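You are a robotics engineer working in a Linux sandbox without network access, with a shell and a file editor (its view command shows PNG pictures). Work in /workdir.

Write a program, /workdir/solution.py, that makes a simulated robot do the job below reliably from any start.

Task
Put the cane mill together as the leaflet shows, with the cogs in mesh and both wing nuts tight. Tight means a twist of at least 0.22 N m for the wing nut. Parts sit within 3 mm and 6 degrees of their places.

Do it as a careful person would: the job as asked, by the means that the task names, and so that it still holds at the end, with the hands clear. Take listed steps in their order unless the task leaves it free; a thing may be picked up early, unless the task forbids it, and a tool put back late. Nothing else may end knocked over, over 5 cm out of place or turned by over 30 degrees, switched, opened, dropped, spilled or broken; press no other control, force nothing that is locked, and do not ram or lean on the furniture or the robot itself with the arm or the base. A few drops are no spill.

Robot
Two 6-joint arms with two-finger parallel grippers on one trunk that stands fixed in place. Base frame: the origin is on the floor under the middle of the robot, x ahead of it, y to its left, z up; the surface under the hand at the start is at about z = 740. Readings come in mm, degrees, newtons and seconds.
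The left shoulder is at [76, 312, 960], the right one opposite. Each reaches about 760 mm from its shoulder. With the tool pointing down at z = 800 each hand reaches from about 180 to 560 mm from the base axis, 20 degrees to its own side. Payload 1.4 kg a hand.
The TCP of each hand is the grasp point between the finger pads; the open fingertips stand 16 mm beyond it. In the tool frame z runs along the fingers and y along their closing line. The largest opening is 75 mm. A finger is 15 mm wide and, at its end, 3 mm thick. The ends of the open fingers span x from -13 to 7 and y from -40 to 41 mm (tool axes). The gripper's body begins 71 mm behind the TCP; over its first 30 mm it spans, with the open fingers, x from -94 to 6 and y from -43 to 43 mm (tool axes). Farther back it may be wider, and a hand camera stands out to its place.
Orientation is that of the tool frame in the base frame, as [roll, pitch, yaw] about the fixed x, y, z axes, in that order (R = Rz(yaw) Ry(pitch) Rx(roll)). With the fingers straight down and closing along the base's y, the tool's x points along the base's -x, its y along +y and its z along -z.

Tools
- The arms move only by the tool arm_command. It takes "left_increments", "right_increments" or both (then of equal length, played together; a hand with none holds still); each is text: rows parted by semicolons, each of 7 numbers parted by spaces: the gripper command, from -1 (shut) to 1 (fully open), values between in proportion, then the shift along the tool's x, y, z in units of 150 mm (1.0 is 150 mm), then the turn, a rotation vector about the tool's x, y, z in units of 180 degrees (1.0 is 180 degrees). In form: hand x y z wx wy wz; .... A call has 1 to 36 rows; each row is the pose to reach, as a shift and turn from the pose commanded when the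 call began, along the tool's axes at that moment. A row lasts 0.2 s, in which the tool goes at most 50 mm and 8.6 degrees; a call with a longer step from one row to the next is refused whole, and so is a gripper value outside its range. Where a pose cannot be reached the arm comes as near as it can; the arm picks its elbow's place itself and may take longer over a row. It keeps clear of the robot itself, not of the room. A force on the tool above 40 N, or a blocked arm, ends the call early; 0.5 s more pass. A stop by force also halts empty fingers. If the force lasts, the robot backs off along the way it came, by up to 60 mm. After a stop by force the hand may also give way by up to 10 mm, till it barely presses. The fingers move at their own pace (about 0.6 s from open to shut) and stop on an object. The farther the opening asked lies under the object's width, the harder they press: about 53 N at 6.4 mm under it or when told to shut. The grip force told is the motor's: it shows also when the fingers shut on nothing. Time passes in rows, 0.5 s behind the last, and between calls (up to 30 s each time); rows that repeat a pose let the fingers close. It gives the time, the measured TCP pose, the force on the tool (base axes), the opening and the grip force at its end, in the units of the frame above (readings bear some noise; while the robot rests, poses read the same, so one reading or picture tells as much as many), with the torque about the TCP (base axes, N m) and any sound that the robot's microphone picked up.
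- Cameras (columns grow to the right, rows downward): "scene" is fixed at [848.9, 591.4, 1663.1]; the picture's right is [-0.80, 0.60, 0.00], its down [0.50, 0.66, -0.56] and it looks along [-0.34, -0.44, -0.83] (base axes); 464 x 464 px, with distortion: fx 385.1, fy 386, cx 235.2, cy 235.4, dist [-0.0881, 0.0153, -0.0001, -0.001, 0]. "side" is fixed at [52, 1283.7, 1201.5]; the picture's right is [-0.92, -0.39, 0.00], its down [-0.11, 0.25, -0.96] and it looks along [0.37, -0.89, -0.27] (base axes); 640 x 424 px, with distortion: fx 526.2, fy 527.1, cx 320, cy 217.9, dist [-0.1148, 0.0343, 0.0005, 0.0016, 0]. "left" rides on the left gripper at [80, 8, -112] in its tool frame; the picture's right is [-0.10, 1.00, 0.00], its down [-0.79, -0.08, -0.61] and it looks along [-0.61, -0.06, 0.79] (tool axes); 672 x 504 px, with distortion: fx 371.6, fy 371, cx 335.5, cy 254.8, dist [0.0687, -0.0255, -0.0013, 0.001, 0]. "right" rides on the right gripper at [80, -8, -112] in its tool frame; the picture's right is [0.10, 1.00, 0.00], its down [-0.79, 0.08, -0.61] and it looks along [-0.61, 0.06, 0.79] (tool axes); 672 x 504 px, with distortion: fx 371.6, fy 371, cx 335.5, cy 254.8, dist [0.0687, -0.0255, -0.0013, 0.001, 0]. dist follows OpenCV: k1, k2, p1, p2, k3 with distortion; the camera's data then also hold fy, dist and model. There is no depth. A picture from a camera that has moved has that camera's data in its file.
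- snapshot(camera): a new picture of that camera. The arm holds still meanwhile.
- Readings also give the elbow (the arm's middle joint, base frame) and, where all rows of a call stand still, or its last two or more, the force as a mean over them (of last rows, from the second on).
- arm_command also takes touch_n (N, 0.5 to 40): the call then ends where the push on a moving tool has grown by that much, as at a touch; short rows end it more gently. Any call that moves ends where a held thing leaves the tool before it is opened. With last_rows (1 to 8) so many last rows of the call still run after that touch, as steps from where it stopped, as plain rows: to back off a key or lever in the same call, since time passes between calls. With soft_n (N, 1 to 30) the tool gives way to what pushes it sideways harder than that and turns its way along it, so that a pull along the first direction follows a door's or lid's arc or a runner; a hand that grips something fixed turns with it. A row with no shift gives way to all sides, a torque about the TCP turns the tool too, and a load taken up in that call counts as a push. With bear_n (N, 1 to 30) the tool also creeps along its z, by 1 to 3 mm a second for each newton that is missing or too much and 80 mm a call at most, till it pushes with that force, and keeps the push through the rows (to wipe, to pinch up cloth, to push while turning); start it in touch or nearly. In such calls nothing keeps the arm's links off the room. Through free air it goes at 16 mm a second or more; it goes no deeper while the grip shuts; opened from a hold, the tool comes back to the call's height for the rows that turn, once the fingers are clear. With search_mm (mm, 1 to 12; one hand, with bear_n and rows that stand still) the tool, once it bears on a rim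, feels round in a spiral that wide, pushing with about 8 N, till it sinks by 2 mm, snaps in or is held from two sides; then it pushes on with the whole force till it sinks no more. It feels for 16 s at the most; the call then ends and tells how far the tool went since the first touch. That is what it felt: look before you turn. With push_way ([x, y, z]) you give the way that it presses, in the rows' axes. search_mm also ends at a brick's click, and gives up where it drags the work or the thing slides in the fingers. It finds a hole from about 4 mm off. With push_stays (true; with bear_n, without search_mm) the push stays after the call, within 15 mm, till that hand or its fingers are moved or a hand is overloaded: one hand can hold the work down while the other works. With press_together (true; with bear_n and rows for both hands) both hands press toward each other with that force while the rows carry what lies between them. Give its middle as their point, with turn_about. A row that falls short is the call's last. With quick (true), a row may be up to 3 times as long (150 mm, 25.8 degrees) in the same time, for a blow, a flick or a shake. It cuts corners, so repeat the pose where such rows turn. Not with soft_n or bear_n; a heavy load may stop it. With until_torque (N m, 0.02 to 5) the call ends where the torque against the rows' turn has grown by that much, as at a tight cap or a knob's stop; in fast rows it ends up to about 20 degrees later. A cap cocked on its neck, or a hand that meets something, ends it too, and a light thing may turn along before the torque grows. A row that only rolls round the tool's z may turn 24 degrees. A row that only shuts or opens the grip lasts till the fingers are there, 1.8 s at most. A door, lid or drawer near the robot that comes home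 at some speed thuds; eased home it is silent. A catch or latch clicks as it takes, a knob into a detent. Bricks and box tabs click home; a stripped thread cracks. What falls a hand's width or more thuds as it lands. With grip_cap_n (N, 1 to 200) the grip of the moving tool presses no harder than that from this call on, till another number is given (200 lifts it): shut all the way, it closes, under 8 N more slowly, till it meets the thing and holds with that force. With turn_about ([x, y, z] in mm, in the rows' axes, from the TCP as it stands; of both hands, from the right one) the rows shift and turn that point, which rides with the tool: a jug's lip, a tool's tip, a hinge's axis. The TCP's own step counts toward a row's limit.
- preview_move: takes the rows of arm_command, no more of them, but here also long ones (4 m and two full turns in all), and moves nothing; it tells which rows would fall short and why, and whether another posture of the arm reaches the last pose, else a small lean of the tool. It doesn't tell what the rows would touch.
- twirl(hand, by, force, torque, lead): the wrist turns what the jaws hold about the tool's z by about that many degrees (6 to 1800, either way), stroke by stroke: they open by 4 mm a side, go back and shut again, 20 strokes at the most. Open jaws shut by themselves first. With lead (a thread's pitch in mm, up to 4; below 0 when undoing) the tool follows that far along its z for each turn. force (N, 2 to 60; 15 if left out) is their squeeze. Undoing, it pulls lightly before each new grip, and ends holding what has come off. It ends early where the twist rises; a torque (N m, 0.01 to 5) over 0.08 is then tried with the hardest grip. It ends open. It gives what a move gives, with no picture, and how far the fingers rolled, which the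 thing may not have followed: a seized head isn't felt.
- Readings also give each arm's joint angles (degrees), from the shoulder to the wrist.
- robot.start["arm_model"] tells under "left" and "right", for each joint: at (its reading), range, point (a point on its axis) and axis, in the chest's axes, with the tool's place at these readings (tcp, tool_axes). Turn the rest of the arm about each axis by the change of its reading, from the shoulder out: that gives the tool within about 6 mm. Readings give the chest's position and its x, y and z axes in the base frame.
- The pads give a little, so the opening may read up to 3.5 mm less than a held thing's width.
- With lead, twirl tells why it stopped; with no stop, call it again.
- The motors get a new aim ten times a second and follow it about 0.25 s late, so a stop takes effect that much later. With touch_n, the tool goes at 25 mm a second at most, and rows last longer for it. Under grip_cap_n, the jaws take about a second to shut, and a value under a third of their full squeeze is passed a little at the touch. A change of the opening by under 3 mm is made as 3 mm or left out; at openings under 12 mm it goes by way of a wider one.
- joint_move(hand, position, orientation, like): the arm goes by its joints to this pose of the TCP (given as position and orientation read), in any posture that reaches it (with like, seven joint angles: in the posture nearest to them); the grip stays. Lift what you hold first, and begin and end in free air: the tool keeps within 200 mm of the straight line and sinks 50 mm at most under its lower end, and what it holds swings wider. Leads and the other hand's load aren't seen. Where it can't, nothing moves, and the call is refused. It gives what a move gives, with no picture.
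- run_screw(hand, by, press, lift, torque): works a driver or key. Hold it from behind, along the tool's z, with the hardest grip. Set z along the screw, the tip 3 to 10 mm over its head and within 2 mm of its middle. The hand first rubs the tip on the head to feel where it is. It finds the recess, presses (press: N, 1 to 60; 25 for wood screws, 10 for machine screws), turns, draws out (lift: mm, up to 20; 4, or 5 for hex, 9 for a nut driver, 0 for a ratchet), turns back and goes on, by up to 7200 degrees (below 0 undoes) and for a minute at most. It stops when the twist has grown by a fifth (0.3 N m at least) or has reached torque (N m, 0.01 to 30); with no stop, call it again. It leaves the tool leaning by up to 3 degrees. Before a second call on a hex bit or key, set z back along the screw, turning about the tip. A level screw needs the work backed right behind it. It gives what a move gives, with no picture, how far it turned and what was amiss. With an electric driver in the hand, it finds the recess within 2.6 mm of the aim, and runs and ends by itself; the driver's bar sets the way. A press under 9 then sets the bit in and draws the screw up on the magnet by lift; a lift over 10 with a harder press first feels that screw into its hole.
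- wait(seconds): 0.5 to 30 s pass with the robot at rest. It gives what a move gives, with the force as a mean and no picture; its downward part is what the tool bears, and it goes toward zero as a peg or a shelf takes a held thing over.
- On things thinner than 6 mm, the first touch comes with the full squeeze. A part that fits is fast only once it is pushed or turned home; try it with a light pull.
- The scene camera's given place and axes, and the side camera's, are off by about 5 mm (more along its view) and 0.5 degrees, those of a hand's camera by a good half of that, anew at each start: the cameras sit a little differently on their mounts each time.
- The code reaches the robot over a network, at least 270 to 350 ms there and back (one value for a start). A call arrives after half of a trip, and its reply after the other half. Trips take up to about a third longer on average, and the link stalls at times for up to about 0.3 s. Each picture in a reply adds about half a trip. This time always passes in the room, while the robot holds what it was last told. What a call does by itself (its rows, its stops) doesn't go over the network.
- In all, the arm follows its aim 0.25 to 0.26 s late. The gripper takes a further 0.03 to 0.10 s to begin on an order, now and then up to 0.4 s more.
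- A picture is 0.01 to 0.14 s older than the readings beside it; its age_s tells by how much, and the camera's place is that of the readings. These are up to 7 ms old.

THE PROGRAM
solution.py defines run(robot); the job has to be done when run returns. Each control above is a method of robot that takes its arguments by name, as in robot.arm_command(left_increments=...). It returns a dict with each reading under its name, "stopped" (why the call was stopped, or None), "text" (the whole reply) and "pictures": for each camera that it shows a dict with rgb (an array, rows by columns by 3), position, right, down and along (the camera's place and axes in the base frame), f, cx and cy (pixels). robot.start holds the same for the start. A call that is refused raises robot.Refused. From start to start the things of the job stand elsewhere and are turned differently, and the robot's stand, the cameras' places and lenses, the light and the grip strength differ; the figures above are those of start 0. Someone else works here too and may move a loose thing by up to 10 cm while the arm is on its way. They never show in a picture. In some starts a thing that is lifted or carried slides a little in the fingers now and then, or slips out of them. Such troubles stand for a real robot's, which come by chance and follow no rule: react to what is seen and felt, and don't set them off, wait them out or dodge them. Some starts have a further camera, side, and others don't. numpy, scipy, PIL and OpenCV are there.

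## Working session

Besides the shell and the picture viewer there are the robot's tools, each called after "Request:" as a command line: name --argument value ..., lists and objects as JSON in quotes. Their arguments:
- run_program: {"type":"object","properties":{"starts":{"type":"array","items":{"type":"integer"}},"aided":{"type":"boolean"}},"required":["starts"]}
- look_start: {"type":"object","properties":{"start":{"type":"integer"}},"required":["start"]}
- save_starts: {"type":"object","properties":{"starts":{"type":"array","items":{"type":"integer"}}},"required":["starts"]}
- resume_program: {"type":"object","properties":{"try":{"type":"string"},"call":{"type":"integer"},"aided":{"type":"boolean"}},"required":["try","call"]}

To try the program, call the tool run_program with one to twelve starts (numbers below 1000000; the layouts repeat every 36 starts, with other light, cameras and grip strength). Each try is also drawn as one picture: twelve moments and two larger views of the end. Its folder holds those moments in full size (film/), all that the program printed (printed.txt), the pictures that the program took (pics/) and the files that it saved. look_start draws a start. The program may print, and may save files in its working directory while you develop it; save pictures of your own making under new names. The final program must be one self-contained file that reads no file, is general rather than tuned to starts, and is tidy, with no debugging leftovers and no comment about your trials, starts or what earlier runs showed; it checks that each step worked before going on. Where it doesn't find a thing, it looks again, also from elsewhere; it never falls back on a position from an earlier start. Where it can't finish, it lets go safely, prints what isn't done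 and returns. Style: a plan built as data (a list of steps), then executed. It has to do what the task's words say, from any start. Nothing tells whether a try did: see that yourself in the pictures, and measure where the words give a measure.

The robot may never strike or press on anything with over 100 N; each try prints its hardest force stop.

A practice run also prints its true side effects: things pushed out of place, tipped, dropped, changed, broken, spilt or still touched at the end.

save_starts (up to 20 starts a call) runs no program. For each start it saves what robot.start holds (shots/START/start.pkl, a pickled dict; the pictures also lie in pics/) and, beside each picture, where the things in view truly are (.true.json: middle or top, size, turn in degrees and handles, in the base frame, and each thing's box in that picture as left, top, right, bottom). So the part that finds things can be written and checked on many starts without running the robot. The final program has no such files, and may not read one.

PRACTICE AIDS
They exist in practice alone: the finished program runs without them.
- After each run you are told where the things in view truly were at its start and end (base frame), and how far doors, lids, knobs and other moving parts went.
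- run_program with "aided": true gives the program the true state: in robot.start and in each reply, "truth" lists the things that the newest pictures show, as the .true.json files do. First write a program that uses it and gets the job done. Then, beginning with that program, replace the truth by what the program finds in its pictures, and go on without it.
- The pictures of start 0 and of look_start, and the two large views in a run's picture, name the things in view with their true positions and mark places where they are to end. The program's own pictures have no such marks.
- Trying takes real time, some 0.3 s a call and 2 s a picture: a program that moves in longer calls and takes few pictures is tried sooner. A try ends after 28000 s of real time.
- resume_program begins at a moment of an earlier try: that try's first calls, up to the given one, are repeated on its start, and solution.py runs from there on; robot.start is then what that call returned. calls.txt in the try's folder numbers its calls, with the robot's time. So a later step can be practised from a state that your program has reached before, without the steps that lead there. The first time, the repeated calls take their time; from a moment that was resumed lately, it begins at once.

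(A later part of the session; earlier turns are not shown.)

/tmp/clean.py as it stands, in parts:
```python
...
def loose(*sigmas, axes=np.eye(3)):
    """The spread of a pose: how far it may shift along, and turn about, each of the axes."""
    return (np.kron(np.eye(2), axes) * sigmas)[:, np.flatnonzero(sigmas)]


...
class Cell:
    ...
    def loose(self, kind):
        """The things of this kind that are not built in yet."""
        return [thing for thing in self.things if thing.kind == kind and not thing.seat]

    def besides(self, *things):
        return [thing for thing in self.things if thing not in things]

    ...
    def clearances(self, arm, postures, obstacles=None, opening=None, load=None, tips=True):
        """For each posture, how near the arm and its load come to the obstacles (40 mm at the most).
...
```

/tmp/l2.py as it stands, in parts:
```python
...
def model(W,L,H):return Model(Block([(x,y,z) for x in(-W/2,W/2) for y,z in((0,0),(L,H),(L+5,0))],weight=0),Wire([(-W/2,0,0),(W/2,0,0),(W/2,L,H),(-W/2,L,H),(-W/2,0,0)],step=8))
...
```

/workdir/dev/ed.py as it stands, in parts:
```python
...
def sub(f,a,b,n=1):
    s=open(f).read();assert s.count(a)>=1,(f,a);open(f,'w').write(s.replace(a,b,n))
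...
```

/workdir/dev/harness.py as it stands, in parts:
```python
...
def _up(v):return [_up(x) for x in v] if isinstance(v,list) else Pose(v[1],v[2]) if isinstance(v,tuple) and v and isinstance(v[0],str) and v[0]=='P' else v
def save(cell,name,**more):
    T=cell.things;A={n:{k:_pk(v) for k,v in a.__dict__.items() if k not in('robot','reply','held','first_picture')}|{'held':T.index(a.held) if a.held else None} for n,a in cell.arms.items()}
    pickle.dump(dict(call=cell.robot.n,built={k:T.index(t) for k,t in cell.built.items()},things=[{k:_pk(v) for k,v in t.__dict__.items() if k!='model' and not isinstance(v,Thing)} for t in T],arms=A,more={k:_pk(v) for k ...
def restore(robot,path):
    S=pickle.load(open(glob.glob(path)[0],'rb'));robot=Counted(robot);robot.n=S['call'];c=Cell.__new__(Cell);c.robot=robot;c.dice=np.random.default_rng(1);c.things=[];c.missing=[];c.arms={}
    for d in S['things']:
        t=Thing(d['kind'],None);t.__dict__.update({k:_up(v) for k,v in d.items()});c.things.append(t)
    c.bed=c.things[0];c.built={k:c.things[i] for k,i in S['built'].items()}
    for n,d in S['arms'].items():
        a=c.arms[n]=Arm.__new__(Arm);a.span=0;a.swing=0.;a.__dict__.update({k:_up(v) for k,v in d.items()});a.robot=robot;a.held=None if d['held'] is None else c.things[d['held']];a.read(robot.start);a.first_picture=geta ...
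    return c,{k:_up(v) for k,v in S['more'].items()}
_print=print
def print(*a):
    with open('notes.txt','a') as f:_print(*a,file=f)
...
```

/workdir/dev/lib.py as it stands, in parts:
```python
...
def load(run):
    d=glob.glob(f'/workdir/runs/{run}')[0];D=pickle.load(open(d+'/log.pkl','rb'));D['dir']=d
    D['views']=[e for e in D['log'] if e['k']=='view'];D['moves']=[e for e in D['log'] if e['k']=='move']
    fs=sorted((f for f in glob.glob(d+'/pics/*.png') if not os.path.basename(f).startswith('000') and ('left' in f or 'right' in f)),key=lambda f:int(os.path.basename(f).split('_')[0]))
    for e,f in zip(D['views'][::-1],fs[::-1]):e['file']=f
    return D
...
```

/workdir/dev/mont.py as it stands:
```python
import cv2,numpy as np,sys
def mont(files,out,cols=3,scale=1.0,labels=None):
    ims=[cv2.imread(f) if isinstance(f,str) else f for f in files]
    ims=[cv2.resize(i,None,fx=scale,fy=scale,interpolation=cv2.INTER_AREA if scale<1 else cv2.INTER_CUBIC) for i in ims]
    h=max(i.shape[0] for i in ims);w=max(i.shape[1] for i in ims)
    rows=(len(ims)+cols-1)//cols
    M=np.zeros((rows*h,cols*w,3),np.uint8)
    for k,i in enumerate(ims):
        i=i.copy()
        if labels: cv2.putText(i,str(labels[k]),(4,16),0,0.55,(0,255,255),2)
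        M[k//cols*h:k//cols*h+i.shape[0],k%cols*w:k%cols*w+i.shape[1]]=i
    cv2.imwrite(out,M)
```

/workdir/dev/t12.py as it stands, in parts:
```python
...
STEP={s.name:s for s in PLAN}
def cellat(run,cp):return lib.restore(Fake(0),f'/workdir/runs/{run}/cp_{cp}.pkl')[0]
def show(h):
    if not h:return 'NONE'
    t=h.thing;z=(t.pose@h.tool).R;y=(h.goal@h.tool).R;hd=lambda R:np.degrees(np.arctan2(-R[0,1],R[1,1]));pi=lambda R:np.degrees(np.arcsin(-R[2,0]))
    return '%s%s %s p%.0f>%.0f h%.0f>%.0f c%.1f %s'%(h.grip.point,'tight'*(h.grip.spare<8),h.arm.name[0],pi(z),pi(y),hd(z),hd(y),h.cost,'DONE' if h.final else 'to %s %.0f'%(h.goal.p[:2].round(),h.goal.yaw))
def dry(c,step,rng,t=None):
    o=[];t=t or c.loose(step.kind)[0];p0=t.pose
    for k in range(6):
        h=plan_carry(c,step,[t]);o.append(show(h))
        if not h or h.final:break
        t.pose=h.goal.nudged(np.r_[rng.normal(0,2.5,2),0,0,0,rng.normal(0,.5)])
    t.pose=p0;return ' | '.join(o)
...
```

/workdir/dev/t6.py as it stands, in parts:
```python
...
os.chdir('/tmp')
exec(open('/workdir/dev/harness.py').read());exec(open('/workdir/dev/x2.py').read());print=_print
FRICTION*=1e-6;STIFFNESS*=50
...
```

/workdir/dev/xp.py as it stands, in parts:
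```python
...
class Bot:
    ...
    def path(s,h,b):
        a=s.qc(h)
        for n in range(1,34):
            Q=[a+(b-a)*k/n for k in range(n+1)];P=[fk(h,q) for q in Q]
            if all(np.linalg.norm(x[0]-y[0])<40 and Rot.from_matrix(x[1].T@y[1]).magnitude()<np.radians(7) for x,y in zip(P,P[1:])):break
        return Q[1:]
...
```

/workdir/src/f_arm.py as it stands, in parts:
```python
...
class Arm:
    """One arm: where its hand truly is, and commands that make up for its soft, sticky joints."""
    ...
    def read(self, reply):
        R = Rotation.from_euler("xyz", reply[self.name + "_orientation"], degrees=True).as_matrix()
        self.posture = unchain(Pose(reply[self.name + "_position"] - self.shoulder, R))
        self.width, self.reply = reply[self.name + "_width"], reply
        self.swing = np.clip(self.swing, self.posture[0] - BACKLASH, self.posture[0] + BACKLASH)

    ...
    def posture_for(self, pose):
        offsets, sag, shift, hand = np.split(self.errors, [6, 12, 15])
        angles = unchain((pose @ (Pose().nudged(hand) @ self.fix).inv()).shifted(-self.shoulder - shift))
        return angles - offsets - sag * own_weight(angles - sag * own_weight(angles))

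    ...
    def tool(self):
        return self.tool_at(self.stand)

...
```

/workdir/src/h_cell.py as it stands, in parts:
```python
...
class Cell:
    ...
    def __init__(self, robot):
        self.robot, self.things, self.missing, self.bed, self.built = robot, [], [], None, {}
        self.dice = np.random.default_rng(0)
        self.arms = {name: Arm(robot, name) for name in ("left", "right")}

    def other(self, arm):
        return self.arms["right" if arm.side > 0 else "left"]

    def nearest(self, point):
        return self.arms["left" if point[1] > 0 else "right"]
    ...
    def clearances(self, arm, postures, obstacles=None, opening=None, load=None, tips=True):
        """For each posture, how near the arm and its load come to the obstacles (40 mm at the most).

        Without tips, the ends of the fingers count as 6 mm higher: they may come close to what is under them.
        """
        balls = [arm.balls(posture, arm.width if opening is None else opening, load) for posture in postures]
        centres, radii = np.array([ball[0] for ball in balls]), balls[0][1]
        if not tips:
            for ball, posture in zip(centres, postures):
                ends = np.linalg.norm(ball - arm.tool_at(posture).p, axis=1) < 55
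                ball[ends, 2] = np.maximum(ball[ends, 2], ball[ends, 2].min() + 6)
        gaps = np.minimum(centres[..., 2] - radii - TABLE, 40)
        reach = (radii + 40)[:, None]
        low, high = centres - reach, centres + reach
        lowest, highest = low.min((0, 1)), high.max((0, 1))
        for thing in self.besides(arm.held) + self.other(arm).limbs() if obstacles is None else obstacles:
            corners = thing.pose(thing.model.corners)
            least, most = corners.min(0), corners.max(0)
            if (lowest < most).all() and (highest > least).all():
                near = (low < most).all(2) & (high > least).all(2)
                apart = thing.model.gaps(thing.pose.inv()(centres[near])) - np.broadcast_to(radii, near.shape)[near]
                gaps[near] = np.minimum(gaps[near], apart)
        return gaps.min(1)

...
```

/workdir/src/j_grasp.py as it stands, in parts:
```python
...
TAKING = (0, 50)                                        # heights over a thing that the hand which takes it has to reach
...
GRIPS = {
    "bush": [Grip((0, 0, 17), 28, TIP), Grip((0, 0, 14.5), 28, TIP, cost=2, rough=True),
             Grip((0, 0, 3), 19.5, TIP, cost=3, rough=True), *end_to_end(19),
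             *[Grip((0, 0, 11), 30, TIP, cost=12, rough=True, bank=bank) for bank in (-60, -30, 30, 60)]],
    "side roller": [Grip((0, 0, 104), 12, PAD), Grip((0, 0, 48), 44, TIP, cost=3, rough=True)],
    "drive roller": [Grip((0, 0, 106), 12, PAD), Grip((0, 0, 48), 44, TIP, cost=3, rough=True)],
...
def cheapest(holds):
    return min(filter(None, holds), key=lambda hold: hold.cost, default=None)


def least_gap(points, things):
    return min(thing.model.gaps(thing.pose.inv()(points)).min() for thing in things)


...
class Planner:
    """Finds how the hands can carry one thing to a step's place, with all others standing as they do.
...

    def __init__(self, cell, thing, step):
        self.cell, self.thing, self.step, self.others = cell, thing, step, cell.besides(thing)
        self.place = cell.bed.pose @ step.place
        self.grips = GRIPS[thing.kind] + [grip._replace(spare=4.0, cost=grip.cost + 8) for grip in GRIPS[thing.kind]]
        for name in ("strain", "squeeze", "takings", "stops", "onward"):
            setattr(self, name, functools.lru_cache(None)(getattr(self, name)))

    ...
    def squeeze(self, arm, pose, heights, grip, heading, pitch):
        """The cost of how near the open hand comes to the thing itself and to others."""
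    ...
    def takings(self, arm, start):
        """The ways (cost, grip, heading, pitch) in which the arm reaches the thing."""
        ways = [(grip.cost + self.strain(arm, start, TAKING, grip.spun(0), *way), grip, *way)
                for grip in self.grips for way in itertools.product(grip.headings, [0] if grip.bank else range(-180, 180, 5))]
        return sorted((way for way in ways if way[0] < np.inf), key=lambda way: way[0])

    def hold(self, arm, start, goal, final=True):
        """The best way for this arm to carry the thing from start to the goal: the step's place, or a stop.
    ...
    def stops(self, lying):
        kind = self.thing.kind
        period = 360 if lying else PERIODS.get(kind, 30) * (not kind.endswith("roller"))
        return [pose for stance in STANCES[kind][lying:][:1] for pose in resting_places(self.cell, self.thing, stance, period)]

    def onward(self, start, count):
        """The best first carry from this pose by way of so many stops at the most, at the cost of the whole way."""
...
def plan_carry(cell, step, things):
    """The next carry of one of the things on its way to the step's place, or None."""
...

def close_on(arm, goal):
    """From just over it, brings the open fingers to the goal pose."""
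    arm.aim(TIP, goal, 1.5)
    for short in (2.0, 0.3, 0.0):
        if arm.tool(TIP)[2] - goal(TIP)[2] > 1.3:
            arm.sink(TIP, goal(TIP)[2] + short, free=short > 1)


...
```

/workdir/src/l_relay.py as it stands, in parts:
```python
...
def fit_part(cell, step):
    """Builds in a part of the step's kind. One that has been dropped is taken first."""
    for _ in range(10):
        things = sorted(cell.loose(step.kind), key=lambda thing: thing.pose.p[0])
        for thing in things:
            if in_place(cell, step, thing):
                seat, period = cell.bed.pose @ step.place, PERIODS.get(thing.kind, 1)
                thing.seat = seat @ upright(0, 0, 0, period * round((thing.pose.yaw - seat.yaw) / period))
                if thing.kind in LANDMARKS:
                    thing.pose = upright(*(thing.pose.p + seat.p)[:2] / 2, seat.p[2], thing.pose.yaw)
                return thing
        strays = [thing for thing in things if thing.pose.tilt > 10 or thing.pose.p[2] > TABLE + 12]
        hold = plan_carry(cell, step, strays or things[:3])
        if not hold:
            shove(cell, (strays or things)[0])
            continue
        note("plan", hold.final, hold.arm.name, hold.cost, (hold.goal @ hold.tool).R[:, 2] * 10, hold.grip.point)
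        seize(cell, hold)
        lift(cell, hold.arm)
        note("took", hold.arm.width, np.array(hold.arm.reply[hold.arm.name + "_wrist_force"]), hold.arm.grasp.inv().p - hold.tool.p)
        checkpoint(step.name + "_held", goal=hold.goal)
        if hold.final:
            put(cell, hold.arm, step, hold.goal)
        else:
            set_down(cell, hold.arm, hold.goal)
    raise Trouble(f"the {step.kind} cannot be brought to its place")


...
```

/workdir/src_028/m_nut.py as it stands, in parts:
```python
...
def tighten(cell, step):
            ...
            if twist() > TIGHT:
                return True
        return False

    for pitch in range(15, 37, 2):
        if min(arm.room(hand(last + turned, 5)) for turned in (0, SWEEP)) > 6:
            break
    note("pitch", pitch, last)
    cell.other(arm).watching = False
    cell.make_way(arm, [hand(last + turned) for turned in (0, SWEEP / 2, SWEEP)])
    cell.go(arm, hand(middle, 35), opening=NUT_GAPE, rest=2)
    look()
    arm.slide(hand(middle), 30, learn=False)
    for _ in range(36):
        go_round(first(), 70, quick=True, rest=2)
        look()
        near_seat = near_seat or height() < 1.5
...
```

```bash
cd /workdir; python3 - <<'E'
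import re
for f in ['src/h_cell.py','src/m_nut.py','src/j_grasp.py','src/k_put.py','src/l_relay.py','src/i_survey.py','src/y_plan.py']:
    s=open(f).read();o=s
    s=s.replace('''    def other(self, arm):
        return self.arms["right" if arm.side > 0 else "left"]

''','')
    s=s.replace('self.other(arm)','arm.mate').replace('cell.other(arm)','arm.mate')
    s=s.replace('''        self.arms = {name: Arm(robot, name) for name in ("left", "right")}
''','''        left, right = Arm(robot, "left"), Arm(robot, "right")
        self.arms, left.mate, right.mate = {"left": left, "right": right}, right, left
''')
    if s!=o:open(f,'w').write(s);print(f)
s=open('dev/harness.py').read()
s=s.replace("not in('robot','reply','held','first_picture')","not in('robot','reply','held','first_picture','mate')")
s=s.replace("    return c,{k:_up(v) for k,v in S['more'].items()}","    c.arms['left'].mate,c.arms['right'].mate=c.arms['right'],c.arms['left']\n    return c,{k:_up(v) for k,v in S['more'].items()}")
open('dev/harness.py','w').write(s)
E
grep -n "other(" src/*.py dev/x2.py dev/x3.py dev/fake.py; cat dev/x2.py dev/x3.py; cat dev/fake.py | head -80
```

```text
src/h_cell.py
src/m_nut.py
STEP={s.name:s for s in PLAN}
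def steps(cell,first=None,last=None):
    N=[s.name for s in PLAN]
    for step in PLAN[N.index(first) if first else 0:N.index(last)+1 if last else None]:
        if step.name in cell.built:continue
        say(step.name);carry_out(cell,step);checkpoint(step.name)
def strip_test(cell):
    global TIGHT,note
    TIGHT=1.3;n0=note;seen=[]
    def note(what,*a):
        n0(what,*a)
        if what=='twist':seen.append(1);print('      ',[l for l in cell.arms['left'].reply['text'].split('\n') if not l.startswith(('left_','right_','chest','t:','left joints','right joints'))])
        if what=='nut' and seen:raise Trouble('test over')
    try:tighten(cell,STEP['left wing nut tight'])
    except Trouble as t:say(t)
    cell.arms['left'].slacken(58);cell.arms['left'].slide(cell.arms['left'].tool.shifted(UP*35),50,learn=False)
def finish(cell):
    free_hands(cell)
    for a in cell.arms.values():cell.park(a)
_carry=carry_out
def carry_out(cell,step):
    if max(r.reply['t'] for r in cell.arms.values())>LIMIT:raise Trouble('practice time is up')
    _carry(cell,step)
LIMIT=3600
def full(robot,after=None):
    cell=Cell(Counted(robot));guarded(cell,lambda:(survey(cell),checkpoint('survey'),assemble(cell),after and after(cell),finish(cell)))
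def drop_test(robot,names,limit=1500):
    """lets go of parts on the way, and sees whether they are found and taken again"""
    cell=Cell(Counted(robot));rng=np.random.default_rng(start_no());G=globals();want=[None];_follow=Arm.follow;_put=put
    class Enough(Exception):pass
    def follow(s,postures,*a,**k):
        who=traceback.extract_stack(limit=2)[0].name
        if s.held and want[0] and who==want[0]:
            want[0]=None;n=max(1,int(len(postures)*rng.uniform(*((.3,1) if who=='slide' else (.05,.8)))))
            _follow(s,postures[:n],learn=False);note('LETTING FALL',s.held.kind,(s.tool@s.grasp).p);h,s.held=s.held,None
            s.grip(s.width+5);s.held=h;s.grip(0)
        return _follow(s,postures,*a,**k)
    Arm.follow=follow
    def put2(cell,arm,step,seat):
        if step.name in ('strainer','left lower bush','middle lower bush','right lower bush','right post','left post','guide'):return _put(cell,arm,step,seat)
        if want[0]:cell.go(arm,(seat.shifted(UP*80))@arm.grasp.inv())
        set_aside(cell,arm);raise Enough
    G['put']=put2
    def work():
        survey(cell);checkpoint('survey')
        for name in names:
            want[0]='travel' if rng.random()<.75 else 'slide'
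            try:
                for _ in range(5):
                    if name in cell.built or max(r.reply['t'] for r in cell.arms.values())>limit:break
                    note(name);_carry(cell,STEP[name]._replace(onto=(),work=fit_part))
                    checkpoint(name)
            except Enough:note('ENOUGH',name)
            cell.missing=[]
        finish(cell)
    guarded(cell,work)
"""a kinematic stand-in for the robot, for dry runs"""
from lib import *
class Fake:
    class Refused(Exception):pass
    def __init__(s,n):
        s.start=pickle.load(open(f'/workdir/shots/{n}/start.pkl','rb'));s.r=dict(s.start);s.rows=0;s.calls=0
        s.cmd={h:Pose(s.r[h+'_position'],Rotation.from_euler('xyz',s.r[h+'_orientation'],degrees=True).as_matrix()) for h in('left','right')}
    def arm_command(s,**a):
        for h in s.cmd:
            if h+'_increments' in a:
                rows=np.array([r.split() for r in a[h+'_increments'].split(';')],float);s.rows+=len(rows);s.calls+=1
                P=[Pose(r[1:4]*150,turn(r[4:]*180)) for r in rows]
                for x,y in zip([Pose()]+P,P):
                    d=y.minus(x)/(3 if a.get('quick') else 1);assert norm(d[:3])<50 and norm(d[3:])<8.6
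                s.cmd[h]=s.cmd[h]@P[-1];s.r[h+'_position']=list(s.cmd[h].p);s.r[h+'_orientation']=Rotation.from_matrix(s.cmd[h].R).as_euler('xyz',degrees=True);s.r[h+'_width']=(rows[-1,0]+1)*37.5
        s.r.update(stopped=None,text='');return dict(s.r)
    def snapshot(s,camera): return dict(s.r)

    def joint_move(s,hand,position,orientation,like):
        s.cmd[hand]=Pose(position,Rotation.from_euler('xyz',orientation,degrees=True).as_matrix());s.r[hand+'_position']=position;s.r[hand+'_orientation']=orientation;return dict(s.r)
```

```bash
cd /workdir; cat > /tmp/a3.py <<'E'
import sys;sys.path.insert(0,'/workdir/dev');import os;os.chdir('/workdir/dev')
from t12 import *
c=cellat('031_start127','right_post_square');st=STEP['guide'];t=c.loose('guide')[0];P=Planner(c,t,st);print(c.bed.pose.p,t.pose.p,t.pose.yaw)
a=c.arms['right']
for th in c.things:print(th.kind,th.pose.p.round(),round(th.pose.yaw),bool(th.seat))
for w in P.takings(a,t.pose):
    if w[1].spare==8:
        T=t.pose@w[1].tool(*w[2:]);q=a.posture_for(T)
        g=[(round(c.clearances(a,[q],[o],75)[0],1),o.kind) for o in P.others]
        print(round(w[0],1),w[1].point,w[1].width,w[2:],P.squeeze(a,t.pose,TAKING,*w[1:]),sorted(g)[:2],c.clearances(a,[q],[],75))
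E
python3 /tmp/a3.py; ls runs/031_start127 | head -30
```

```text
[522.29  37.04 774.  ] [ 771.88 -299.34  737.47] 74.27653048259276
bed [522.  37. 774.] -90 False
leaflet [693. 117. 740.] -82 False
side roller [522. -15. 767.] -15 True
drive roller [523.  38. 767.] 0 True
side roller [522.  89. 768.] -15 True
rack [443. 271. 740.] -173 False
post [523. 149. 774.] -2 True
post [522. -74. 773.] 2 True
beam [ 515. -168.  736.] 11 False
guide [ 772. -299.  737.] 74 False
crank [ 487. -256.  737.] -2 False
grip [ 525. -440.  740.] 0 False
strainer [468.  83. 764.] 40 True
bush [522. -15. 764.] -20 True
bush [508. 356. 739.] 0 False
bush [522.  37. 764.] -40 True
bush [647. 459. 739.] 0 False
bush [615. 244. 738.] 0 False
bush [522.  89. 764.] -40 True
wing nut [ 406. -311.  740.] 76 False
wing nut [ 371. -391.  740.] -68 False
16.5 (0, 0, 48) 66 (270, 65) inf [(np.float64(-7.5), 'crank'), (np.float64(-5.5), 'beam')] [-5.5]
17.2 (0, 3, 45) 66 (270, 60) inf [(np.float64(-11.0), 'crank'), (np.float64(10.8), 'beam')] [10.81]
18.4 (0, 0, 56) 66 (270, 60) inf [(np.float64(-11.5), 'crank'), (np.float64(23.8), 'beam')] [23.81]
18.6 (0, 3, 45) 66 (270, 65) inf [(np.float64(-11.7), 'crank'), (np.float64(-2.4), 'beam')] [-2.43]
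18.9 (0, 0, 48) 66 (270, 70) inf [(np.float64(-18.0), 'beam'), (np.float64(-18.0), 'bed')] [-18.02]
19.1 (0, -3, 45) 66 (270, 65) inf [(np.float64(-10.4), 'crank'), (np.float64(-2.4), 'beam')] [-2.41]
19.6 (0, 0, 56) 66 (270, 65) inf [(np.float64(-10.1), 'crank'), (np.float64(10.3), 'beam')] [10.25]
21.6 (0, 3, 45) 66 (270, 70) inf [(np.float64(-15.5), 'beam'), (np.float64(-15.5), 'bed')] [-15.5]
21.8 (0, -3, 45) 66 (270, 70) inf [(np.float64(-15.5), 'beam'), (np.float64(-15.5), 'bed')] [-15.48]
22.5 (0, 0, 56) 66 (270, 70) inf [(np.float64(-12.4), 'crank'), (np.float64(-3.1), 'beam')] [-3.13]
26.3 (0, -3, 45) 66 (270, 60) inf [(np.float64(-5.0), 'crank'), (np.float64(10.8), 'beam')] [10.83]
calls.txt
cp_drive_roller.pkl
cp_drive_roller_held.pkl
cp_guide.pkl
cp_left_lower_bush.pkl
cp_left_lower_bush_held.pkl
cp_left_post.pkl
cp_left_post_held.pkl
cp_left_post_square.pkl
cp_left_roller.pkl
cp_left_roller_held.pkl
cp_middle_lower_bush.pkl
cp_middle_lower_bush_held.pkl
cp_right_lower_bush.pkl
cp_right_lower_bush_held.pkl
cp_right_post.pkl
cp_right_post_held.pkl
cp_right_post_square.pkl
cp_right_roller.pkl
cp_right_roller_held.pkl
cp_strainer.pkl
cp_strainer_held.pkl
cp_survey.pkl
film
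film.png
log.pkl
notes.txt
pics
printed.txt
solution.py
```

```bash
cd /workdir; tail -30 runs/031_start127/notes.txt | cut -c1-220; cat > /tmp/a4.py <<'E'
import sys;sys.path.insert(0,'/workdir/dev');import os;os.chdir('/workdir/dev')
from t12 import *
c=cellat('031_start127','right_post_square');st=STEP['guide'];t=c.loose('guide')[0]
c.things.remove(c.loose('crank')[0])
rng=np.random.default_rng(0);t0=time.time()
print(dry(c,st,rng),time.time()-t0)
E
python3 /tmp/a4.py
```

```text
    276 684 aimed 0.0 [ 1.3  3.4 26.5] [ 0.3 -0.4  0.2] F [ 0.7 -0.5 -2.3]
    277 686 sunk [-0.4 -0.6 14.5] [-1.   0.1  0.1] F [-0.5 -0.3 -1.9]
    278 688 pressed [-0.9 -1.1  0.4] [-1.8  0.5  0.1] F [0.7 0.2 1.9]
    282 692 left [-0.2 -0.1  1.1  0.1 -0.3  0.1] 0.5 0.3 0.2 0.2 0.4 0.2
    282 692 left post square
    286 704 square 0.7 1.5
    286 704 right post square
    289 713 square 0.7 -2.3
    289 713 guide
guide: the guide lies so that no hand gets at it
    289 713 guide
    293 729 examined guide 1.3 [ 774.8 -298.3  733.4] 1.1 [-0.  0.  1.] 126.8 1.0 126.8 1.0 126.8 1.0 126.6 1.0 113.2 179.0 18.2 179.0 53.6 179.0
guide: the guide lies so that no hand gets at it
    293 729 guide
    297 756 examined guide 1.3 [ 775.3 -297.9  733.4] 1.2 [-0.  0.  1.] 125.5 1.0 125.5 1.0 125.4 1.0 125.4 1.0 112.5 179.0 22.2 179.0 40.2 179.0
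guide: the guide lies so that no hand gets at it
    297 756 guide
    301 783 examined guide 1.3 [ 775.8 -297.6  733.1] 1.1 [-0.  0.  1.] 125.3 1.0 125.2 1.0 125.2 1.0 125.1 1.0 111.0 179.0 14.9 179.0 49.8 179.0
guide: the guide lies so that no hand gets at it
    301 783 guide
    305 810 examined guide 1.3 [ 776.6 -298.8  736.4] 1.7 [-0.  0.  1.] 123.8 2.0 123.8 2.0 123.8 2.0 123.8 2.0 110.3 178.0 22.0 178.0 43.3 179.0
guide: the guide lies so that no hand gets at it
    305 810 guide
    309 838 examined guide 1.3 [ 774.6 -298.4  734.2] 1.3 [-0.  0.  1.] 126.0 1.0 126.0 1.0 120.4 1.0 120.4 1.0 111.6 179.0 21.1 178.0 38.8 179.0
guide: the guide lies so that no hand gets at it
    309 838 guide
    313 862 examined guide 1.3 [ 776.2 -297.5  734.8] 1.1 [-0.  0.  1.] 125.5 1.0 125.5 1.0 125.5 1.0 119.6 1.0 111.6 179.0 21.2 178.0 42.4 179.0
guide: the guide lies so that no hand gets at it
TROUBLE the step 'guide' keeps failing 313
real 1701 cpu 261 MB 315
(0, 3, 45) r p60>60 h-16>60 c20.9 to [370.  45.] 150 | (0, 0, 48) r p40>40 h60>-0 c10.3 DONE 4.620304584503174
```

```bash
cd /workdir/dev; cat lib.py | head -60; python3 - <<'E'
import json,glob,numpy as np
for s in range(36):
    f=glob.glob(f'/workdir/shots/{s}/pics/*scene*.true.json')
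    if not f: print(s,'none');continue
    T=json.load(open(f[0]))
    T=T if isinstance(T,list) else T.get('things',T)
    if s==0:print(T[:2])
    o=[]
    for t in T:
        p=t.get('middle') or t.get('top')
        if p is None: continue
        d=min(np.hypot(p[0]-60,p[1]-y) for y in(300,-300))
        if d>590:o.append((t['name'],int(d),[int(x) for x in p[:2]]))
    print(s,o)
E
```

```text
"""loads the source pieces as one namespace"""
import glob,sys,os
os.environ.setdefault('OPENBLAS_NUM_THREADS','1')
for _f in sorted(glob.glob('/workdir/src/[a-y]_*.py')): exec(compile(open(_f).read(),_f,'exec'),globals())
sys.path.insert(0,'/workdir/dev')
import pickle
from mont import mont
np.set_printoptions(suppress=True,linewidth=200,precision=2)
def overlay(view,things,scene=None,s=2,crop=None,cols=None,pad=25,size=None):
    allp=[]
    for t in things:
        p,tn,w=visible_edges(view,t,scene or things)
        allp.append(view.project(t.pose(p))[0])
    if crop=='auto':
        a=np.vstack(allp) if sum(map(len,allp)) else np.array([[300,200.]]);c=(a.min(0)+a.max(0))/2;r=(a.max(0)-a.min(0)).max()/2+pad;crop=(c[0]-r,c[1]-r,c[0]+r,c[1]+r)
    x0,y0,x1,y1=crop or (0,0,*view.size)
    if size: s=size/(x1-x0)
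    M=np.array([[s,0,-x0*s],[0,s,-y0*s]],float)
    im=cv2.warpAffine(np.ascontiguousarray(view.rgb[:,:,::-1]),M,(int(round((x1-x0)*s)),int(round((y1-y0)*s))),flags=cv2.INTER_CUBIC)
    for k,uv in enumerate(allp):
        for u in uv: cv2.circle(im,tuple(int(v) for v in (u-[x0,y0])*s*16),16,(cols or [(255,0,255),(255,255,0),(0,255,255)])[k%len(cols or 'abc')],-1,cv2.LINE_AA,4)
    return im
def dimfit(views,build,D,free,cams=None,reaches=(4,3,2,1.5,1,1,.8,.8),prior=3.0,camsig=(1,.2),verbose=True,poses=None):
    """build(D)->list of things (or build(D,i) per view); fits D[free] and camera poses"""
    P0=[v.pose for v in views];D0=dict(D);n=len(free);nc=len(views) if cams else 0
    for reach in reaches:
        T=build(D);Td=[build({**D,k:D[k]+1e-3}) for k in free]
        H=np.zeros((n+6*nc,)*2);g=np.zeros(n+6*nc);res=[]
        for i,v in enumerate(views):
            Ti=T[i] if isinstance(T[0],list) else T;Tdi=[x[i] if isinstance(T[0],list) else x for x in Td]
            for j,t in enumerate(Ti):
                if getattr(t,'passive',False):continue
                p,tn,w=t.model.edges(t.pose.inv()(v.pose.p));k=w>0;P=t.pose(p);k[k]=v.shows(P[k],Ti)
                if k.sum()<3:continue
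                uv,nn,off,conf=match_edges(v,P[k],tn[k]@t.pose.R.T,reach);sl=edge_slopes(v,P[k],nn)
                J=np.zeros((k.sum(),n+6*nc))
                for a,x in enumerate(Tdi):
                    p2=x[j].pose(x[j].model.edges(x[j].pose.inv()(v.pose.p))[0])
                    if len(p2)==len(P):
                        d=(p2[k]-P[k])/1e-3
                        if len(d) and abs(d).max()<20:J[:,a]=(d*sl).sum(1)
                if cams:J[:,n+6*i:n+6*i+6]=-step_slopes(sl,P[k],v.pose.p)
                W=w[k]*conf/(1+(off/(0.5*reach))**2)**2/0.5**2
                H+=J.T@(J*W[:,None]);g+=J.T@(W*off);res.append(off[conf>.5])
        pw=np.r_[np.full(n,prior**-2.),np.tile([camsig[0]**-2.]*3+[camsig[1]**-2.]*3,nc)]
        e=np.r_[[D[k]-D0[k] for k in free],np.ravel([v.pose.minus(p) for v,p in zip(views,P0)][:nc])]
        H+=np.diag(pw);d=np.linalg.solve(H,g-pw*e)
        for a,k in enumerate(free):D[k]+=d[a]
        for i in range(nc):views[i].pose=views[i].pose.nudged(d[n+6*i:n+6*i+6])
    sd=np.sqrt(np.diag(np.linalg.inv(H)))
    if verbose:print('med|res|',np.median(abs(np.concatenate(res))).round(3),' '.join(f'{k}={D[k]:.2f}({s:.2f})' for k,s in zip(free,sd)))
    return D
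import json
def load(run):
    d=glob.glob(f'/workdir/runs/{run}')[0];D=pickle.load(open(d+'/log.pkl','rb'));D['dir']=d
    D['views']=[e for e in D['log'] if e['k']=='view'];D['moves']=[e for e in D['log'] if e['k']=='move']
    fs=sorted((f for f in glob.glob(d+'/pics/*.png') if not os.path.basename(f).startswith('000') and ('left' in f or 'right' in f)),key=lambda f:int(os.path.basename(f).split('_')[0]))
    for e,f in zip(D['views'][::-1],fs[::-1]):e['file']=f
    return D
def getview(D,e):
[{'name': 'brass bush', 'centre': [424.0, 310.0, 749.0], 'size': [28.0, 28.0, 19.0], 'yaw': -95.0, 'tilt': 0, 'foot_top_z': [740.0, 759.0], 'box': [296, 272, 307, 283]}, {'name': 'brass bush', 'centre': [503.0, 356.0, 749.0], 'size': [28.0, 28.0, 19.0], 'yaw': -66.0, 'tilt': 0, 'foot_top_z': [740.0, 759.0], 'box': [285, 302, 297, 314]}]
0 []
1 []
2 []
3 []
4 []
5 []
6 []
7 []
8 []
9 []
10 []
11 []
12 []
13 []
14 []
15 []
16 []
17 []
18 []
19 []
20 []
21 []
22 []
23 []
24 []
25 []
26 []
27 []
28 []
29 []
30 []
31 []
32 []
33 []
34 []
35 []
```

```bash
cd /workdir/dev; python3 - <<'E'
import json,glob,numpy as np
for s in range(36):
    f=glob.glob(f'/workdir/shots/{s}/pics/*scene*.true.json')
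    T=json.load(open(f[0]))
    T=T if isinstance(T,list) else T.get('things',T)
    o=[]
    for t in T:
        p=t.get('centre')
        if p is None: continue
        d=min(np.hypot(p[0]-60,p[1]-y) for y in(300,-300))
        if d>600 and 'leaf' not in t['name']:o.append((t['name'],int(d),[int(x) for x in p[:2]]))
    print(s,o)
E
grep -n "def truth" -A25 lib.py
```

```text
0 [('brass bush', 674, [724, 419]), ('mill post', 606, [661, 380]), ('cane guide', 629, [688, -344])]
1 [('brass bush', 614, [674, 329]), ('mill post', 641, [680, 464]), ('cane guide', 634, [691, -234])]
2 [('brass bush', 650, [710, 300]), ('cane guide', 661, [719, -352])]
3 [('mill post', 647, [702, 381]), ('cane guide', 671, [731, -269])]
4 [('cane guide', 643, [702, -256])]
5 [('cane guide', 628, [685, -363])]
6 [('brass bush', 603, [660, 363]), ('side roller', 611, [669, 249]), ('cane guide', 644, [704, -324])]
7 [('brass bush', 618, [677, 340]), ('cane guide', 616, [676, -289])]
8 [('brass bush', 650, [710, 334]), ('brass bush', 627, [679, 405])]
9 [('brass bush', 687, [740, 399]), ('cane guide', 604, [663, -344])]
10 [('brass bush', 680, [736, 381]), ('mill post', 662, [709, 435]), ('cane guide', 600, [658, -351])]
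11 [('brass bush', 638, [698, 334]), ('brass bush', 625, [673, 426]), ('cane guide', 612, [671, -346])]
12 [('mill post', 612, [631, 521]), ('cane guide', 655, [713, -242])]
13 [('brass bush', 600, [658, 354]), ('crank grip', 609, [662, -395])]
14 [('cane guide', 665, [725, -324])]
15 []
16 [('mill post', 618, [673, 383])]
17 [('brass bush', 617, [676, 343]), ('brass bush', 692, [748, 383]), ('cane guide', 657, [717, -295]), ('crank grip', 620, [672, -402])]
18 [('brass bush', 638, [698, 328]), ('cane guide', 666, [721, -217])]
19 [('brass bush', 605, [644, 461]), ('cane guide', 713, [773, -292])]
20 [('brass bush', 613, [672, 261]), ('brass bush', 673, [729, 377]), ('mill post', 670, [705, 483]), ('cane guide', 650, [708, -353])]
21 [('brass bush', 608, [665, 367]), ('brass bush', 612, [651, 459]), ('side roller', 605, [665, 285]), ('cane guide', 616, [671, -379])]
22 [('brass bush', 643, [687, 444]), ('crank grip', 607, [667, -289])]
23 [('brass bush', 632, [692, 309]), ('brass bush', 644, [689, 440])]
24 [('brass bush', 617, [675, 249])]
25 [('brass bush', 600, [656, 230]), ('cane guide', 616, [674, -353])]
26 [('brass bush', 689, [746, 234]), ('brass bush', 656, [709, 396]), ('side roller', 614, [668, 211]), ('cane guide', 632, [692, -285])]
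27 [('brass bush', 624, [683, 344]), ('cane guide', 654, [713, -347])]
28 [('brass bush', 606, [648, 450])]
29 [('brass bush', 615, [664, 418]), ('mill post', 613, [647, 480]), ('cane guide', 614, [672, -352])]
30 [('brass bush', 625, [673, 424]), ('cane guide', 660, [718, -244]), ('crank grip', 626, [683, -368])]
31 [('brass bush', 661, [713, 408]), ('cane guide', 626, [683, -366])]
32 [('brass bush', 606, [663, 368]), ('cane guide', 681, [741, -302]), ('juice strainer', 607, [667, -332])]
33 [('brass bush', 629, [679, 414])]
34 [('mill post', 615, [643, 496]), ('cane guide', 639, [697, -358])]
35 [('brass bush', 657, [716, 342]), ('brass bush', 688, [738, 417]), ('crank grip', 632, [691, -336])]
65:def truth(s,bed=None):
66-    T=json.load(open(f'/workdir/shots/{s%36}/pics/000_scene.true.json'));T=T.get('things',T);out=[]
67-    W=(bed@upright(520,40,774,-90).inv()) if bed else Pose()
68-    for t in T:
69-        k=NAMES[t['name']];p=upright(*t['centre'][:2],t['foot_top_z'][0],t['yaw'])
70-        if k=='crank':p=p@upright(-57.5,0,0)
71-        out.append(Thing(k,W@p))
72-    R=[t for t in out if t.kind=='drive roller']
73-    if R: out.append(Thing('rack',R[0].pose@upright(0,0,-6,90)))
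74-    return out
75-def survey_views(D):
76-    V=[]
77-    for e in D['views']:
78-        v=getview(D,e)
79-        if abs(v.on_level([[336,120]],774)[0][1])>220:V.append(v)
80-    return V
```

```bash
cd /workdir; cat dev/ed.py; python3 - <<'E'
import sys;sys.path.insert(0,'dev')
from ed import *
sub('src/j_grasp.py','''    def __init__(self, cell, thing, step):
        self.cell, self.thing, self.step, self.others = cell, thing, step, cell.besides(thing)
''','''    def __init__(self, cell, thing, step, gone=None):
        self.cell, self.thing, self.step, self.others = cell, thing, step, cell.besides(thing, gone)
''')
sub('src/j_grasp.py','''def close_on(arm, goal):''','''def plan_clearing(cell, step, thing):
    """A carry that takes a loose part away from where it keeps the hands from the thing, or None."""
    parts, corners = [part for kind in GRIPS for part in cell.loose(kind) if part is not thing], thing.pose(thing.model.corners)
    for part in sorted(parts, key=lambda part: least_gap(corners, [part]))[:3]:
        if Planner(cell, thing, step, part).onward(thing.pose, 2):
            planner = Planner(cell, part, step)
            return cheapest(planner.hold(arm, part.pose, stop, False)
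                            for stop in planner.stops(False) for arm in cell.arms.values())
    return None


def close_on(arm, goal):''')
sub('src/l_relay.py','''        hold = plan_carry(cell, step, strays or things[:3])
''','''        hold = plan_carry(cell, step, strays or things[:3]) or plan_clearing(cell, step, (strays or things)[0])
''')
E
cat > /tmp/a4.py <<'E'
import sys;sys.path.insert(0,'/workdir/dev');import os;os.chdir('/workdir/dev')
from t12 import *
c=cellat('031_start127','right_post_square');st=STEP['guide'];t=c.loose('guide')[0]
rng=np.random.default_rng(0);t0=time.time()
print(dry(c,st,rng),time.time()-t0)
h=plan_clearing(c,st,t);print(h.thing.kind,show(h),time.time()-t0)
h.thing.pose=h.goal
print(dry(c,st,rng),time.time()-t0)
t.pose=c.bed.pose@st.place;t.seat=t.pose
print(dry(c,STEP['beam'],rng),time.time()-t0)
E
python3 /tmp/a4.py
```

```text
import os;os.chdir('/workdir')
def sub(f,a,b,n=1):
    s=open(f).read();assert s.count(a)>=1,(f,a);open(f,'w').write(s.replace(a,b,n))
def between(f,a,b,new):
    s=open(f).read();i=s.index(a);j=s.index(b,i) if b else len(s);open(f,'w').write(s[:i]+new+s[j:])
NONE 3.894970655441284
crank (0, 0, 14) r p5>5 h-2>60 c2.9 to [325.  28.] 60 13.0477774143219
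(0, 3, 45) r p60>60 h-16>30 c21.3 to [371. -46.] 120 | (0, 0, 48) r p40>40 h30>-0 c10.5 DONE 17.997843027114868
(0, 0, 11) r p5>5 h11>90 c18.3 to [ 353. -160.] 90 | (0, 0, 11) l p40>40 h-90>-90 c14.3 DONE 25.23349666595459
```

```bash
cd /workdir/dev; cat t6.py; (timeout 500 python3 t6.py 0 2>&1 | tail -5); cd ..; awk '!/^    /' runs/031_start124/notes.txt | cut -c1-200 | head -40; grep -v "^      " runs/031_start124/notes.txt | awk '/^    [0-9]+ [0-9]+ [a-z ]+$/' | head -60
```

```text
from fake import *
os.chdir('/tmp')
exec(open('/workdir/dev/harness.py').read());exec(open('/workdir/dev/x2.py').read());print=_print
FRICTION*=1e-6;STIFFNESS*=50
c=Cell(Counted(Fake(4)));c.bed=Thing('bed',upright(520,40,774,-90));c.things=[c.bed]+truth(4)+[Thing('wing nut',upright(330,-300-60*k,740,50*k)) for k in (0,1)];L,R=c.arms.values()
for a in (L,R):a.bias*=0;c.go(a,Pose((370,400*a.side,970),aimed(0,5)))
import lib;lib.pin_down=lambda *a:1;lib.fit=lambda *a:0;lib.find_held=lambda *a:0;lib.find_camera=lambda *a:0;lib.examine=lambda *a:1;lib.note=note;lib.checkpoint=checkpoint;lib.edge_support=lambda *a:(.7,99);lib.confirmation=lambda *a:.7;lib.search=lambda *a:0
_g=Arm.grip
def grip(s,o,**k):_g(s,W[0] if o==0 else o)
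Arm.grip=grip;W=[0];_t=seize
def seize(c,h):W[0]=h.grip.width;_t(c,h)
lib.seize=seize
_f=Arm.follow
def follow(s,*a,**k):
    r=_f(s,*a,**k)
    return 'x'*20+'torque' if 'until_torque' in k and not k['quick'] else r
Arm.follow=follow
Arm.press=lambda s,p:s.reply.update({s.name+"_moment":[0,0,-p.twist]}) if p.twist else s.sink(TIP,s.tool(TIP)[2]-4)
I=list(map(int,sys.argv[1:]))
for i,st in enumerate(PLAN[:max(I)+1]):
    if i in I:steps(c,st.name,st.name)
    elif st.work in(fit_part,fit_crank):t=c.loose(st.kind)[0];t.seat=t.pose=c.bed.pose@st.place;c.built[st.name]=t
if 'crank' in c.built:
    c.built['crank'].pose=c.built['crank'].pose@upright(0,0,0,12);square_up(c,STEP['crank square'])
free_hands(c)
    20 0 aimed 1.0 [-2.6  2.7 21. ] [0.4 0.8 0.1] F [-0.2  0.8  0.1]
    21 0 sunk [ 0.6 -0.6  7.1] [-0.6 -0.2  0. ] F [-0.2  0.8  0.1]
    22 0 pressed [ 1.6 -1.6  3.1] [-0.9 -0.5  0. ] F [-0.2  0.8  0.1]
    23 0 home [ 1.   0.5 -1.4] [-0.1 -0.  -0.1] F [-0.2  0.8  0.1]
    27 0 left [0. 0. 0. 0. 0. 0.] 0.7 0.6 0.6 0.6 0.6 0.6
right wing nut: the wing nut is not to be seen in its place
!! heard thud
grip: the grip is not to be seen in its place
grip: the right camera cannot get a view
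grip: the grip lies so that no hand gets at it
grip: the grip is nowhere to be seen
grip: the grip is nowhere to be seen
grip: the right camera cannot get a view
grip: the grip lies so that no hand gets at it
TROUBLE the step 'grip' keeps failing 1116
real 4759 cpu 532 MB 391
    40 110 strainer
    64 165 left lower bush
    90 235 middle lower bush
    117 307 right lower bush
    145 383 right post
    173 452 left post
    199 510 right roller
    228 582 drive roller
    255 646 left roller
    281 707 left post square
    285 718 right post square
    288 728 guide
    314 788 beam
    366 916 right wing nut
    395 990 right wing nut
    401 1006 right wing nut tight
    543 1387 left wing nut
    587 1499 left wing nut tight
    697 1786 right upper bush
    724 1856 middle upper bush
    756 1929 left upper bush
    795 2018 crank
    845 2142 crank square
    897 2273 grip
    941 2367 grip
    965 2470 grip
    965 2470 grip
    1014 2634 grip
    1063 2780 grip
    1116 2988 grip
```

```bash
cd /workdir; sed -n '/ crank$/,$p' runs/031_start124/notes.txt | cut -c1-200 | head -70
```

```text
    795 2018 crank
    799 2031 square end 0.6 0.2 0.3 [-0.9 -0.8  0.4 -0.2  0.2 -1.1]
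    801 2036 square end 1.2 0.4 0.5 [ 1.3 -2.1 -0.6 -0.3 -0.  -4.4]
    801 2036 plan False right 13.3 [  0.   0. -10.] 0.0 0.0 22.5
    803 2046 far 0.6 [ 433.7 -263.   734. ]
    805 2048 near 0.6 [ 433.5 -262.4  735.7]
    811 2061 took 25.6 [-0.1 -0.3 -3.3] [ 0.  -0.8 -0.5]
    815 2076 down [ 1.9 -5.4 -5.6] [-0.8 -0.2  0. ] F [ 0.  -0.1  4. ]
    818 2080 rests True [-4.7 -2.9 -4.6 -0.4  0.   0.5]
    818 2080 plan True left 8.7 [ 5.7 -0.6 -8.2] 0.0 0.0 22.5
    821 2090 far 0.7 [ 435.  -172.8  735.1]
    823 2093 near 0.7 [ 435.6 -172.2  735.4]
    830 2108 took 25.6 [ 1.   0.1 -2.5] [ 0.  -0.1  0.7]
    834 2121 slide 0.5 0.5 0.5 0.4
    834 2121 staged [-1.  -2.2 36.6] [-1.9  0.4 -1.2] F [ 0.3 -0.4 -0.3]
    837 2125 slide 0.6 0.5 0.5 0.5
    837 2125 looked [-0.2  0.2 20.9] [-1.1  0.2  0.5] F [ 4.  -1.8 -0.6] [ 0.8  3.   0.4  0.5  0.5 -0.2]
    839 2134 aimed 0.0 [ 0.3  0.4 20.5] [-1.   0.3 -0.1] F [-1.6  1.7 -1.7]
    840 2136 sunk [-0.2 -0.4  9.3] [-2.1  1.  -0.1] F [-1.8  1.  -0.9]
    841 2138 pressed [-1.  -1.8 -0.4] [-2.9  1.5 -0.1] F [ 1.3 -0.4  2.6]
    845 2142 left [ 0.9  0.5  0.6  0.3 -1.3  0.4] 0.4 0.2 0.1 0.1 0.4 0.1
    845 2142 crank square
    848 2153 square 0.7 5.7
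    851 2164 far 0.7 [513.6  40.4 893.1]
    853 2167 near 0.6 [513.2  40.7 895.3]
    864 2193 square 0.5 2.5
    867 2204 far 0.6 [514.2  39.8 891.5]
    869 2208 near 0.6 [513.   40.6 893.3]
    881 2234 square 0.6 3.2
    884 2246 far 0.6 [514.4  39.2 891.4]
    886 2249 near 0.6 [513.1  40.9 893.1]
    897 2273 square 0.6 1.8
    897 2273 grip
    897 2273 plan True right 4.5 [ 3.6  2.1 -9.1] 0.0 0.0 26.0
    899 2281 far 0.5 [ 575.2 -351.8  734.7]
    901 2284 near 0.6 [ 574.3 -350.3  734.9]
    907 2297 took 24.0 [-0.8 -0.3 -0.7] [-4.3  0.7 -1.2]
    911 2308 slide 0.7
    911 2308 staged [-2.4  1.9 50.4] [-1.5 -0.6  0.4] F [-4.1 -1.  -1.3]
    914 2313 slide 0.7
    914 2313 looked [-1.4 -4.3 37.9] [-0.9 -0.4  0.4] F [1.7 1.  0.9] [ 2.4  1.9 -0.7  1.4 -0.   5.4]
    916 2321 aimed 0.0 [ 0.2  0.5 39.1] [ 0.1 -0.9 -0.1] F [-1.5  0.4 -1. ]
    917 2323 sunk [ 0.6  0.6 29.6] [-0.8 -1.5 -0.2] F [-1.8 -0.8  1.1]
    918 2325 pressed [ 0.2  0.6 27.9] [-0.9 -1.4 -0. ] F [0.7 0.2 5. ]
    922 2329 slide 0.7
    922 2329 looked [-1.1 -3.9 35.9] [-1.1 -0.6  0.3] F [4.8 1.9 0.5] [ 2.4  2.  -0.2  2.   0.6  5.9]
    925 2339 aimed 0.0 [ 0.   0.5 31.2] [-0.3 -1.  -0.1] F [ 1.4 -0.7 -0.1]
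    926 2341 sunk [-0.4  0.2 29.6] [-0.4 -1.1 -0.1] F [-0.4 -1.   0.8]
    927 2343 pressed [-1.   0.2 28.2] [-0.7 -1.1 -0. ] F [-0.3 -0.2  7.3]
    931 2346 slide 0.7
    931 2346 looked [-0.8 -3.4 38.1] [-1.  -0.7  0.1] F [3.7 2.1 0.7] [2.2 2.1 0.1 2.2 1.2 6.1]
    934 2357 aimed 0.0 [-1.4  1.7 44. ] [ 0.3 -0.6 -0.1] F [-0.4 -1.3  0.6]
    935 2359 sunk [-1.2  1.7 21.8] [-2.  -1.6 -0.1] F [-2.6 -1.9 -1.7]
    936 2361 pressed [ 1.2 -4.2  8.1] [-4.2 -2.6 -0. ] F [1.4 0.7 2.5]
    937 2363 home [-0.8 -1.4  1.1] [-0.3 -0.   0. ] F [2.5 0.9 5.4]
!! heard thud
    941 2367 left [34.4 28.  -0.1  1.3  1.2  0. ] 0.1 0.0 0.0 0.1 0.1 0.1
grip: the grip is not to be seen in its place
    941 2367 grip
    946 2382 examined grip -0.0 [510.5 -86.5 900.1] 88.9 [0.1 1.  0. ] -7.1 87.0 -9.4 87.0 -10.4 87.0 -11.9 88.0 -61.3 100.0 -11.9 88.0 -40.2 86.0
    948 2389 sought [525.9 -77.3 740. ] 0.3 574.6 -70.5 739.7 0.0 0.5 564.0 -79.8 750.5 87.0
    952 2403 examined grip 0.3 [562.9 -77.  750.3] 86.8 [0.9 0.4 0.1] 25.0 63.0 23.8 88.0 23.0 87.0 22.0 87.0 15.0 70.0 23.0 87.0 12.4 101.0
    954 2414 sought [525.9 -77.3 740. ] 0.3 545.4 -86.3 774.2 0.0
    958 2426 examined grip 1.0 [568.1 -73.  747.5] 87.3 [0.9 0.4 0. ] 91.0 89.0 89.0 87.0 88.5 93.0 88.5 93.0 71.7 89.0 91.0 89.0 80.3 95.0
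    958 2426 shove [568.1 -73.  747.5] [588.2 -96.1 766.1] [16.  27.7  0. ]
grip: the right camera cannot get a view
    965 2470 grip
grip: the grip lies so that no hand gets at it
    965 2470 grip
    967 2499 sought [579.1 -53.9 740. ]
```

```bash
cd /workdir/dev; python3 build.py dev "full(robot)"
```

```text
2604 lines
```

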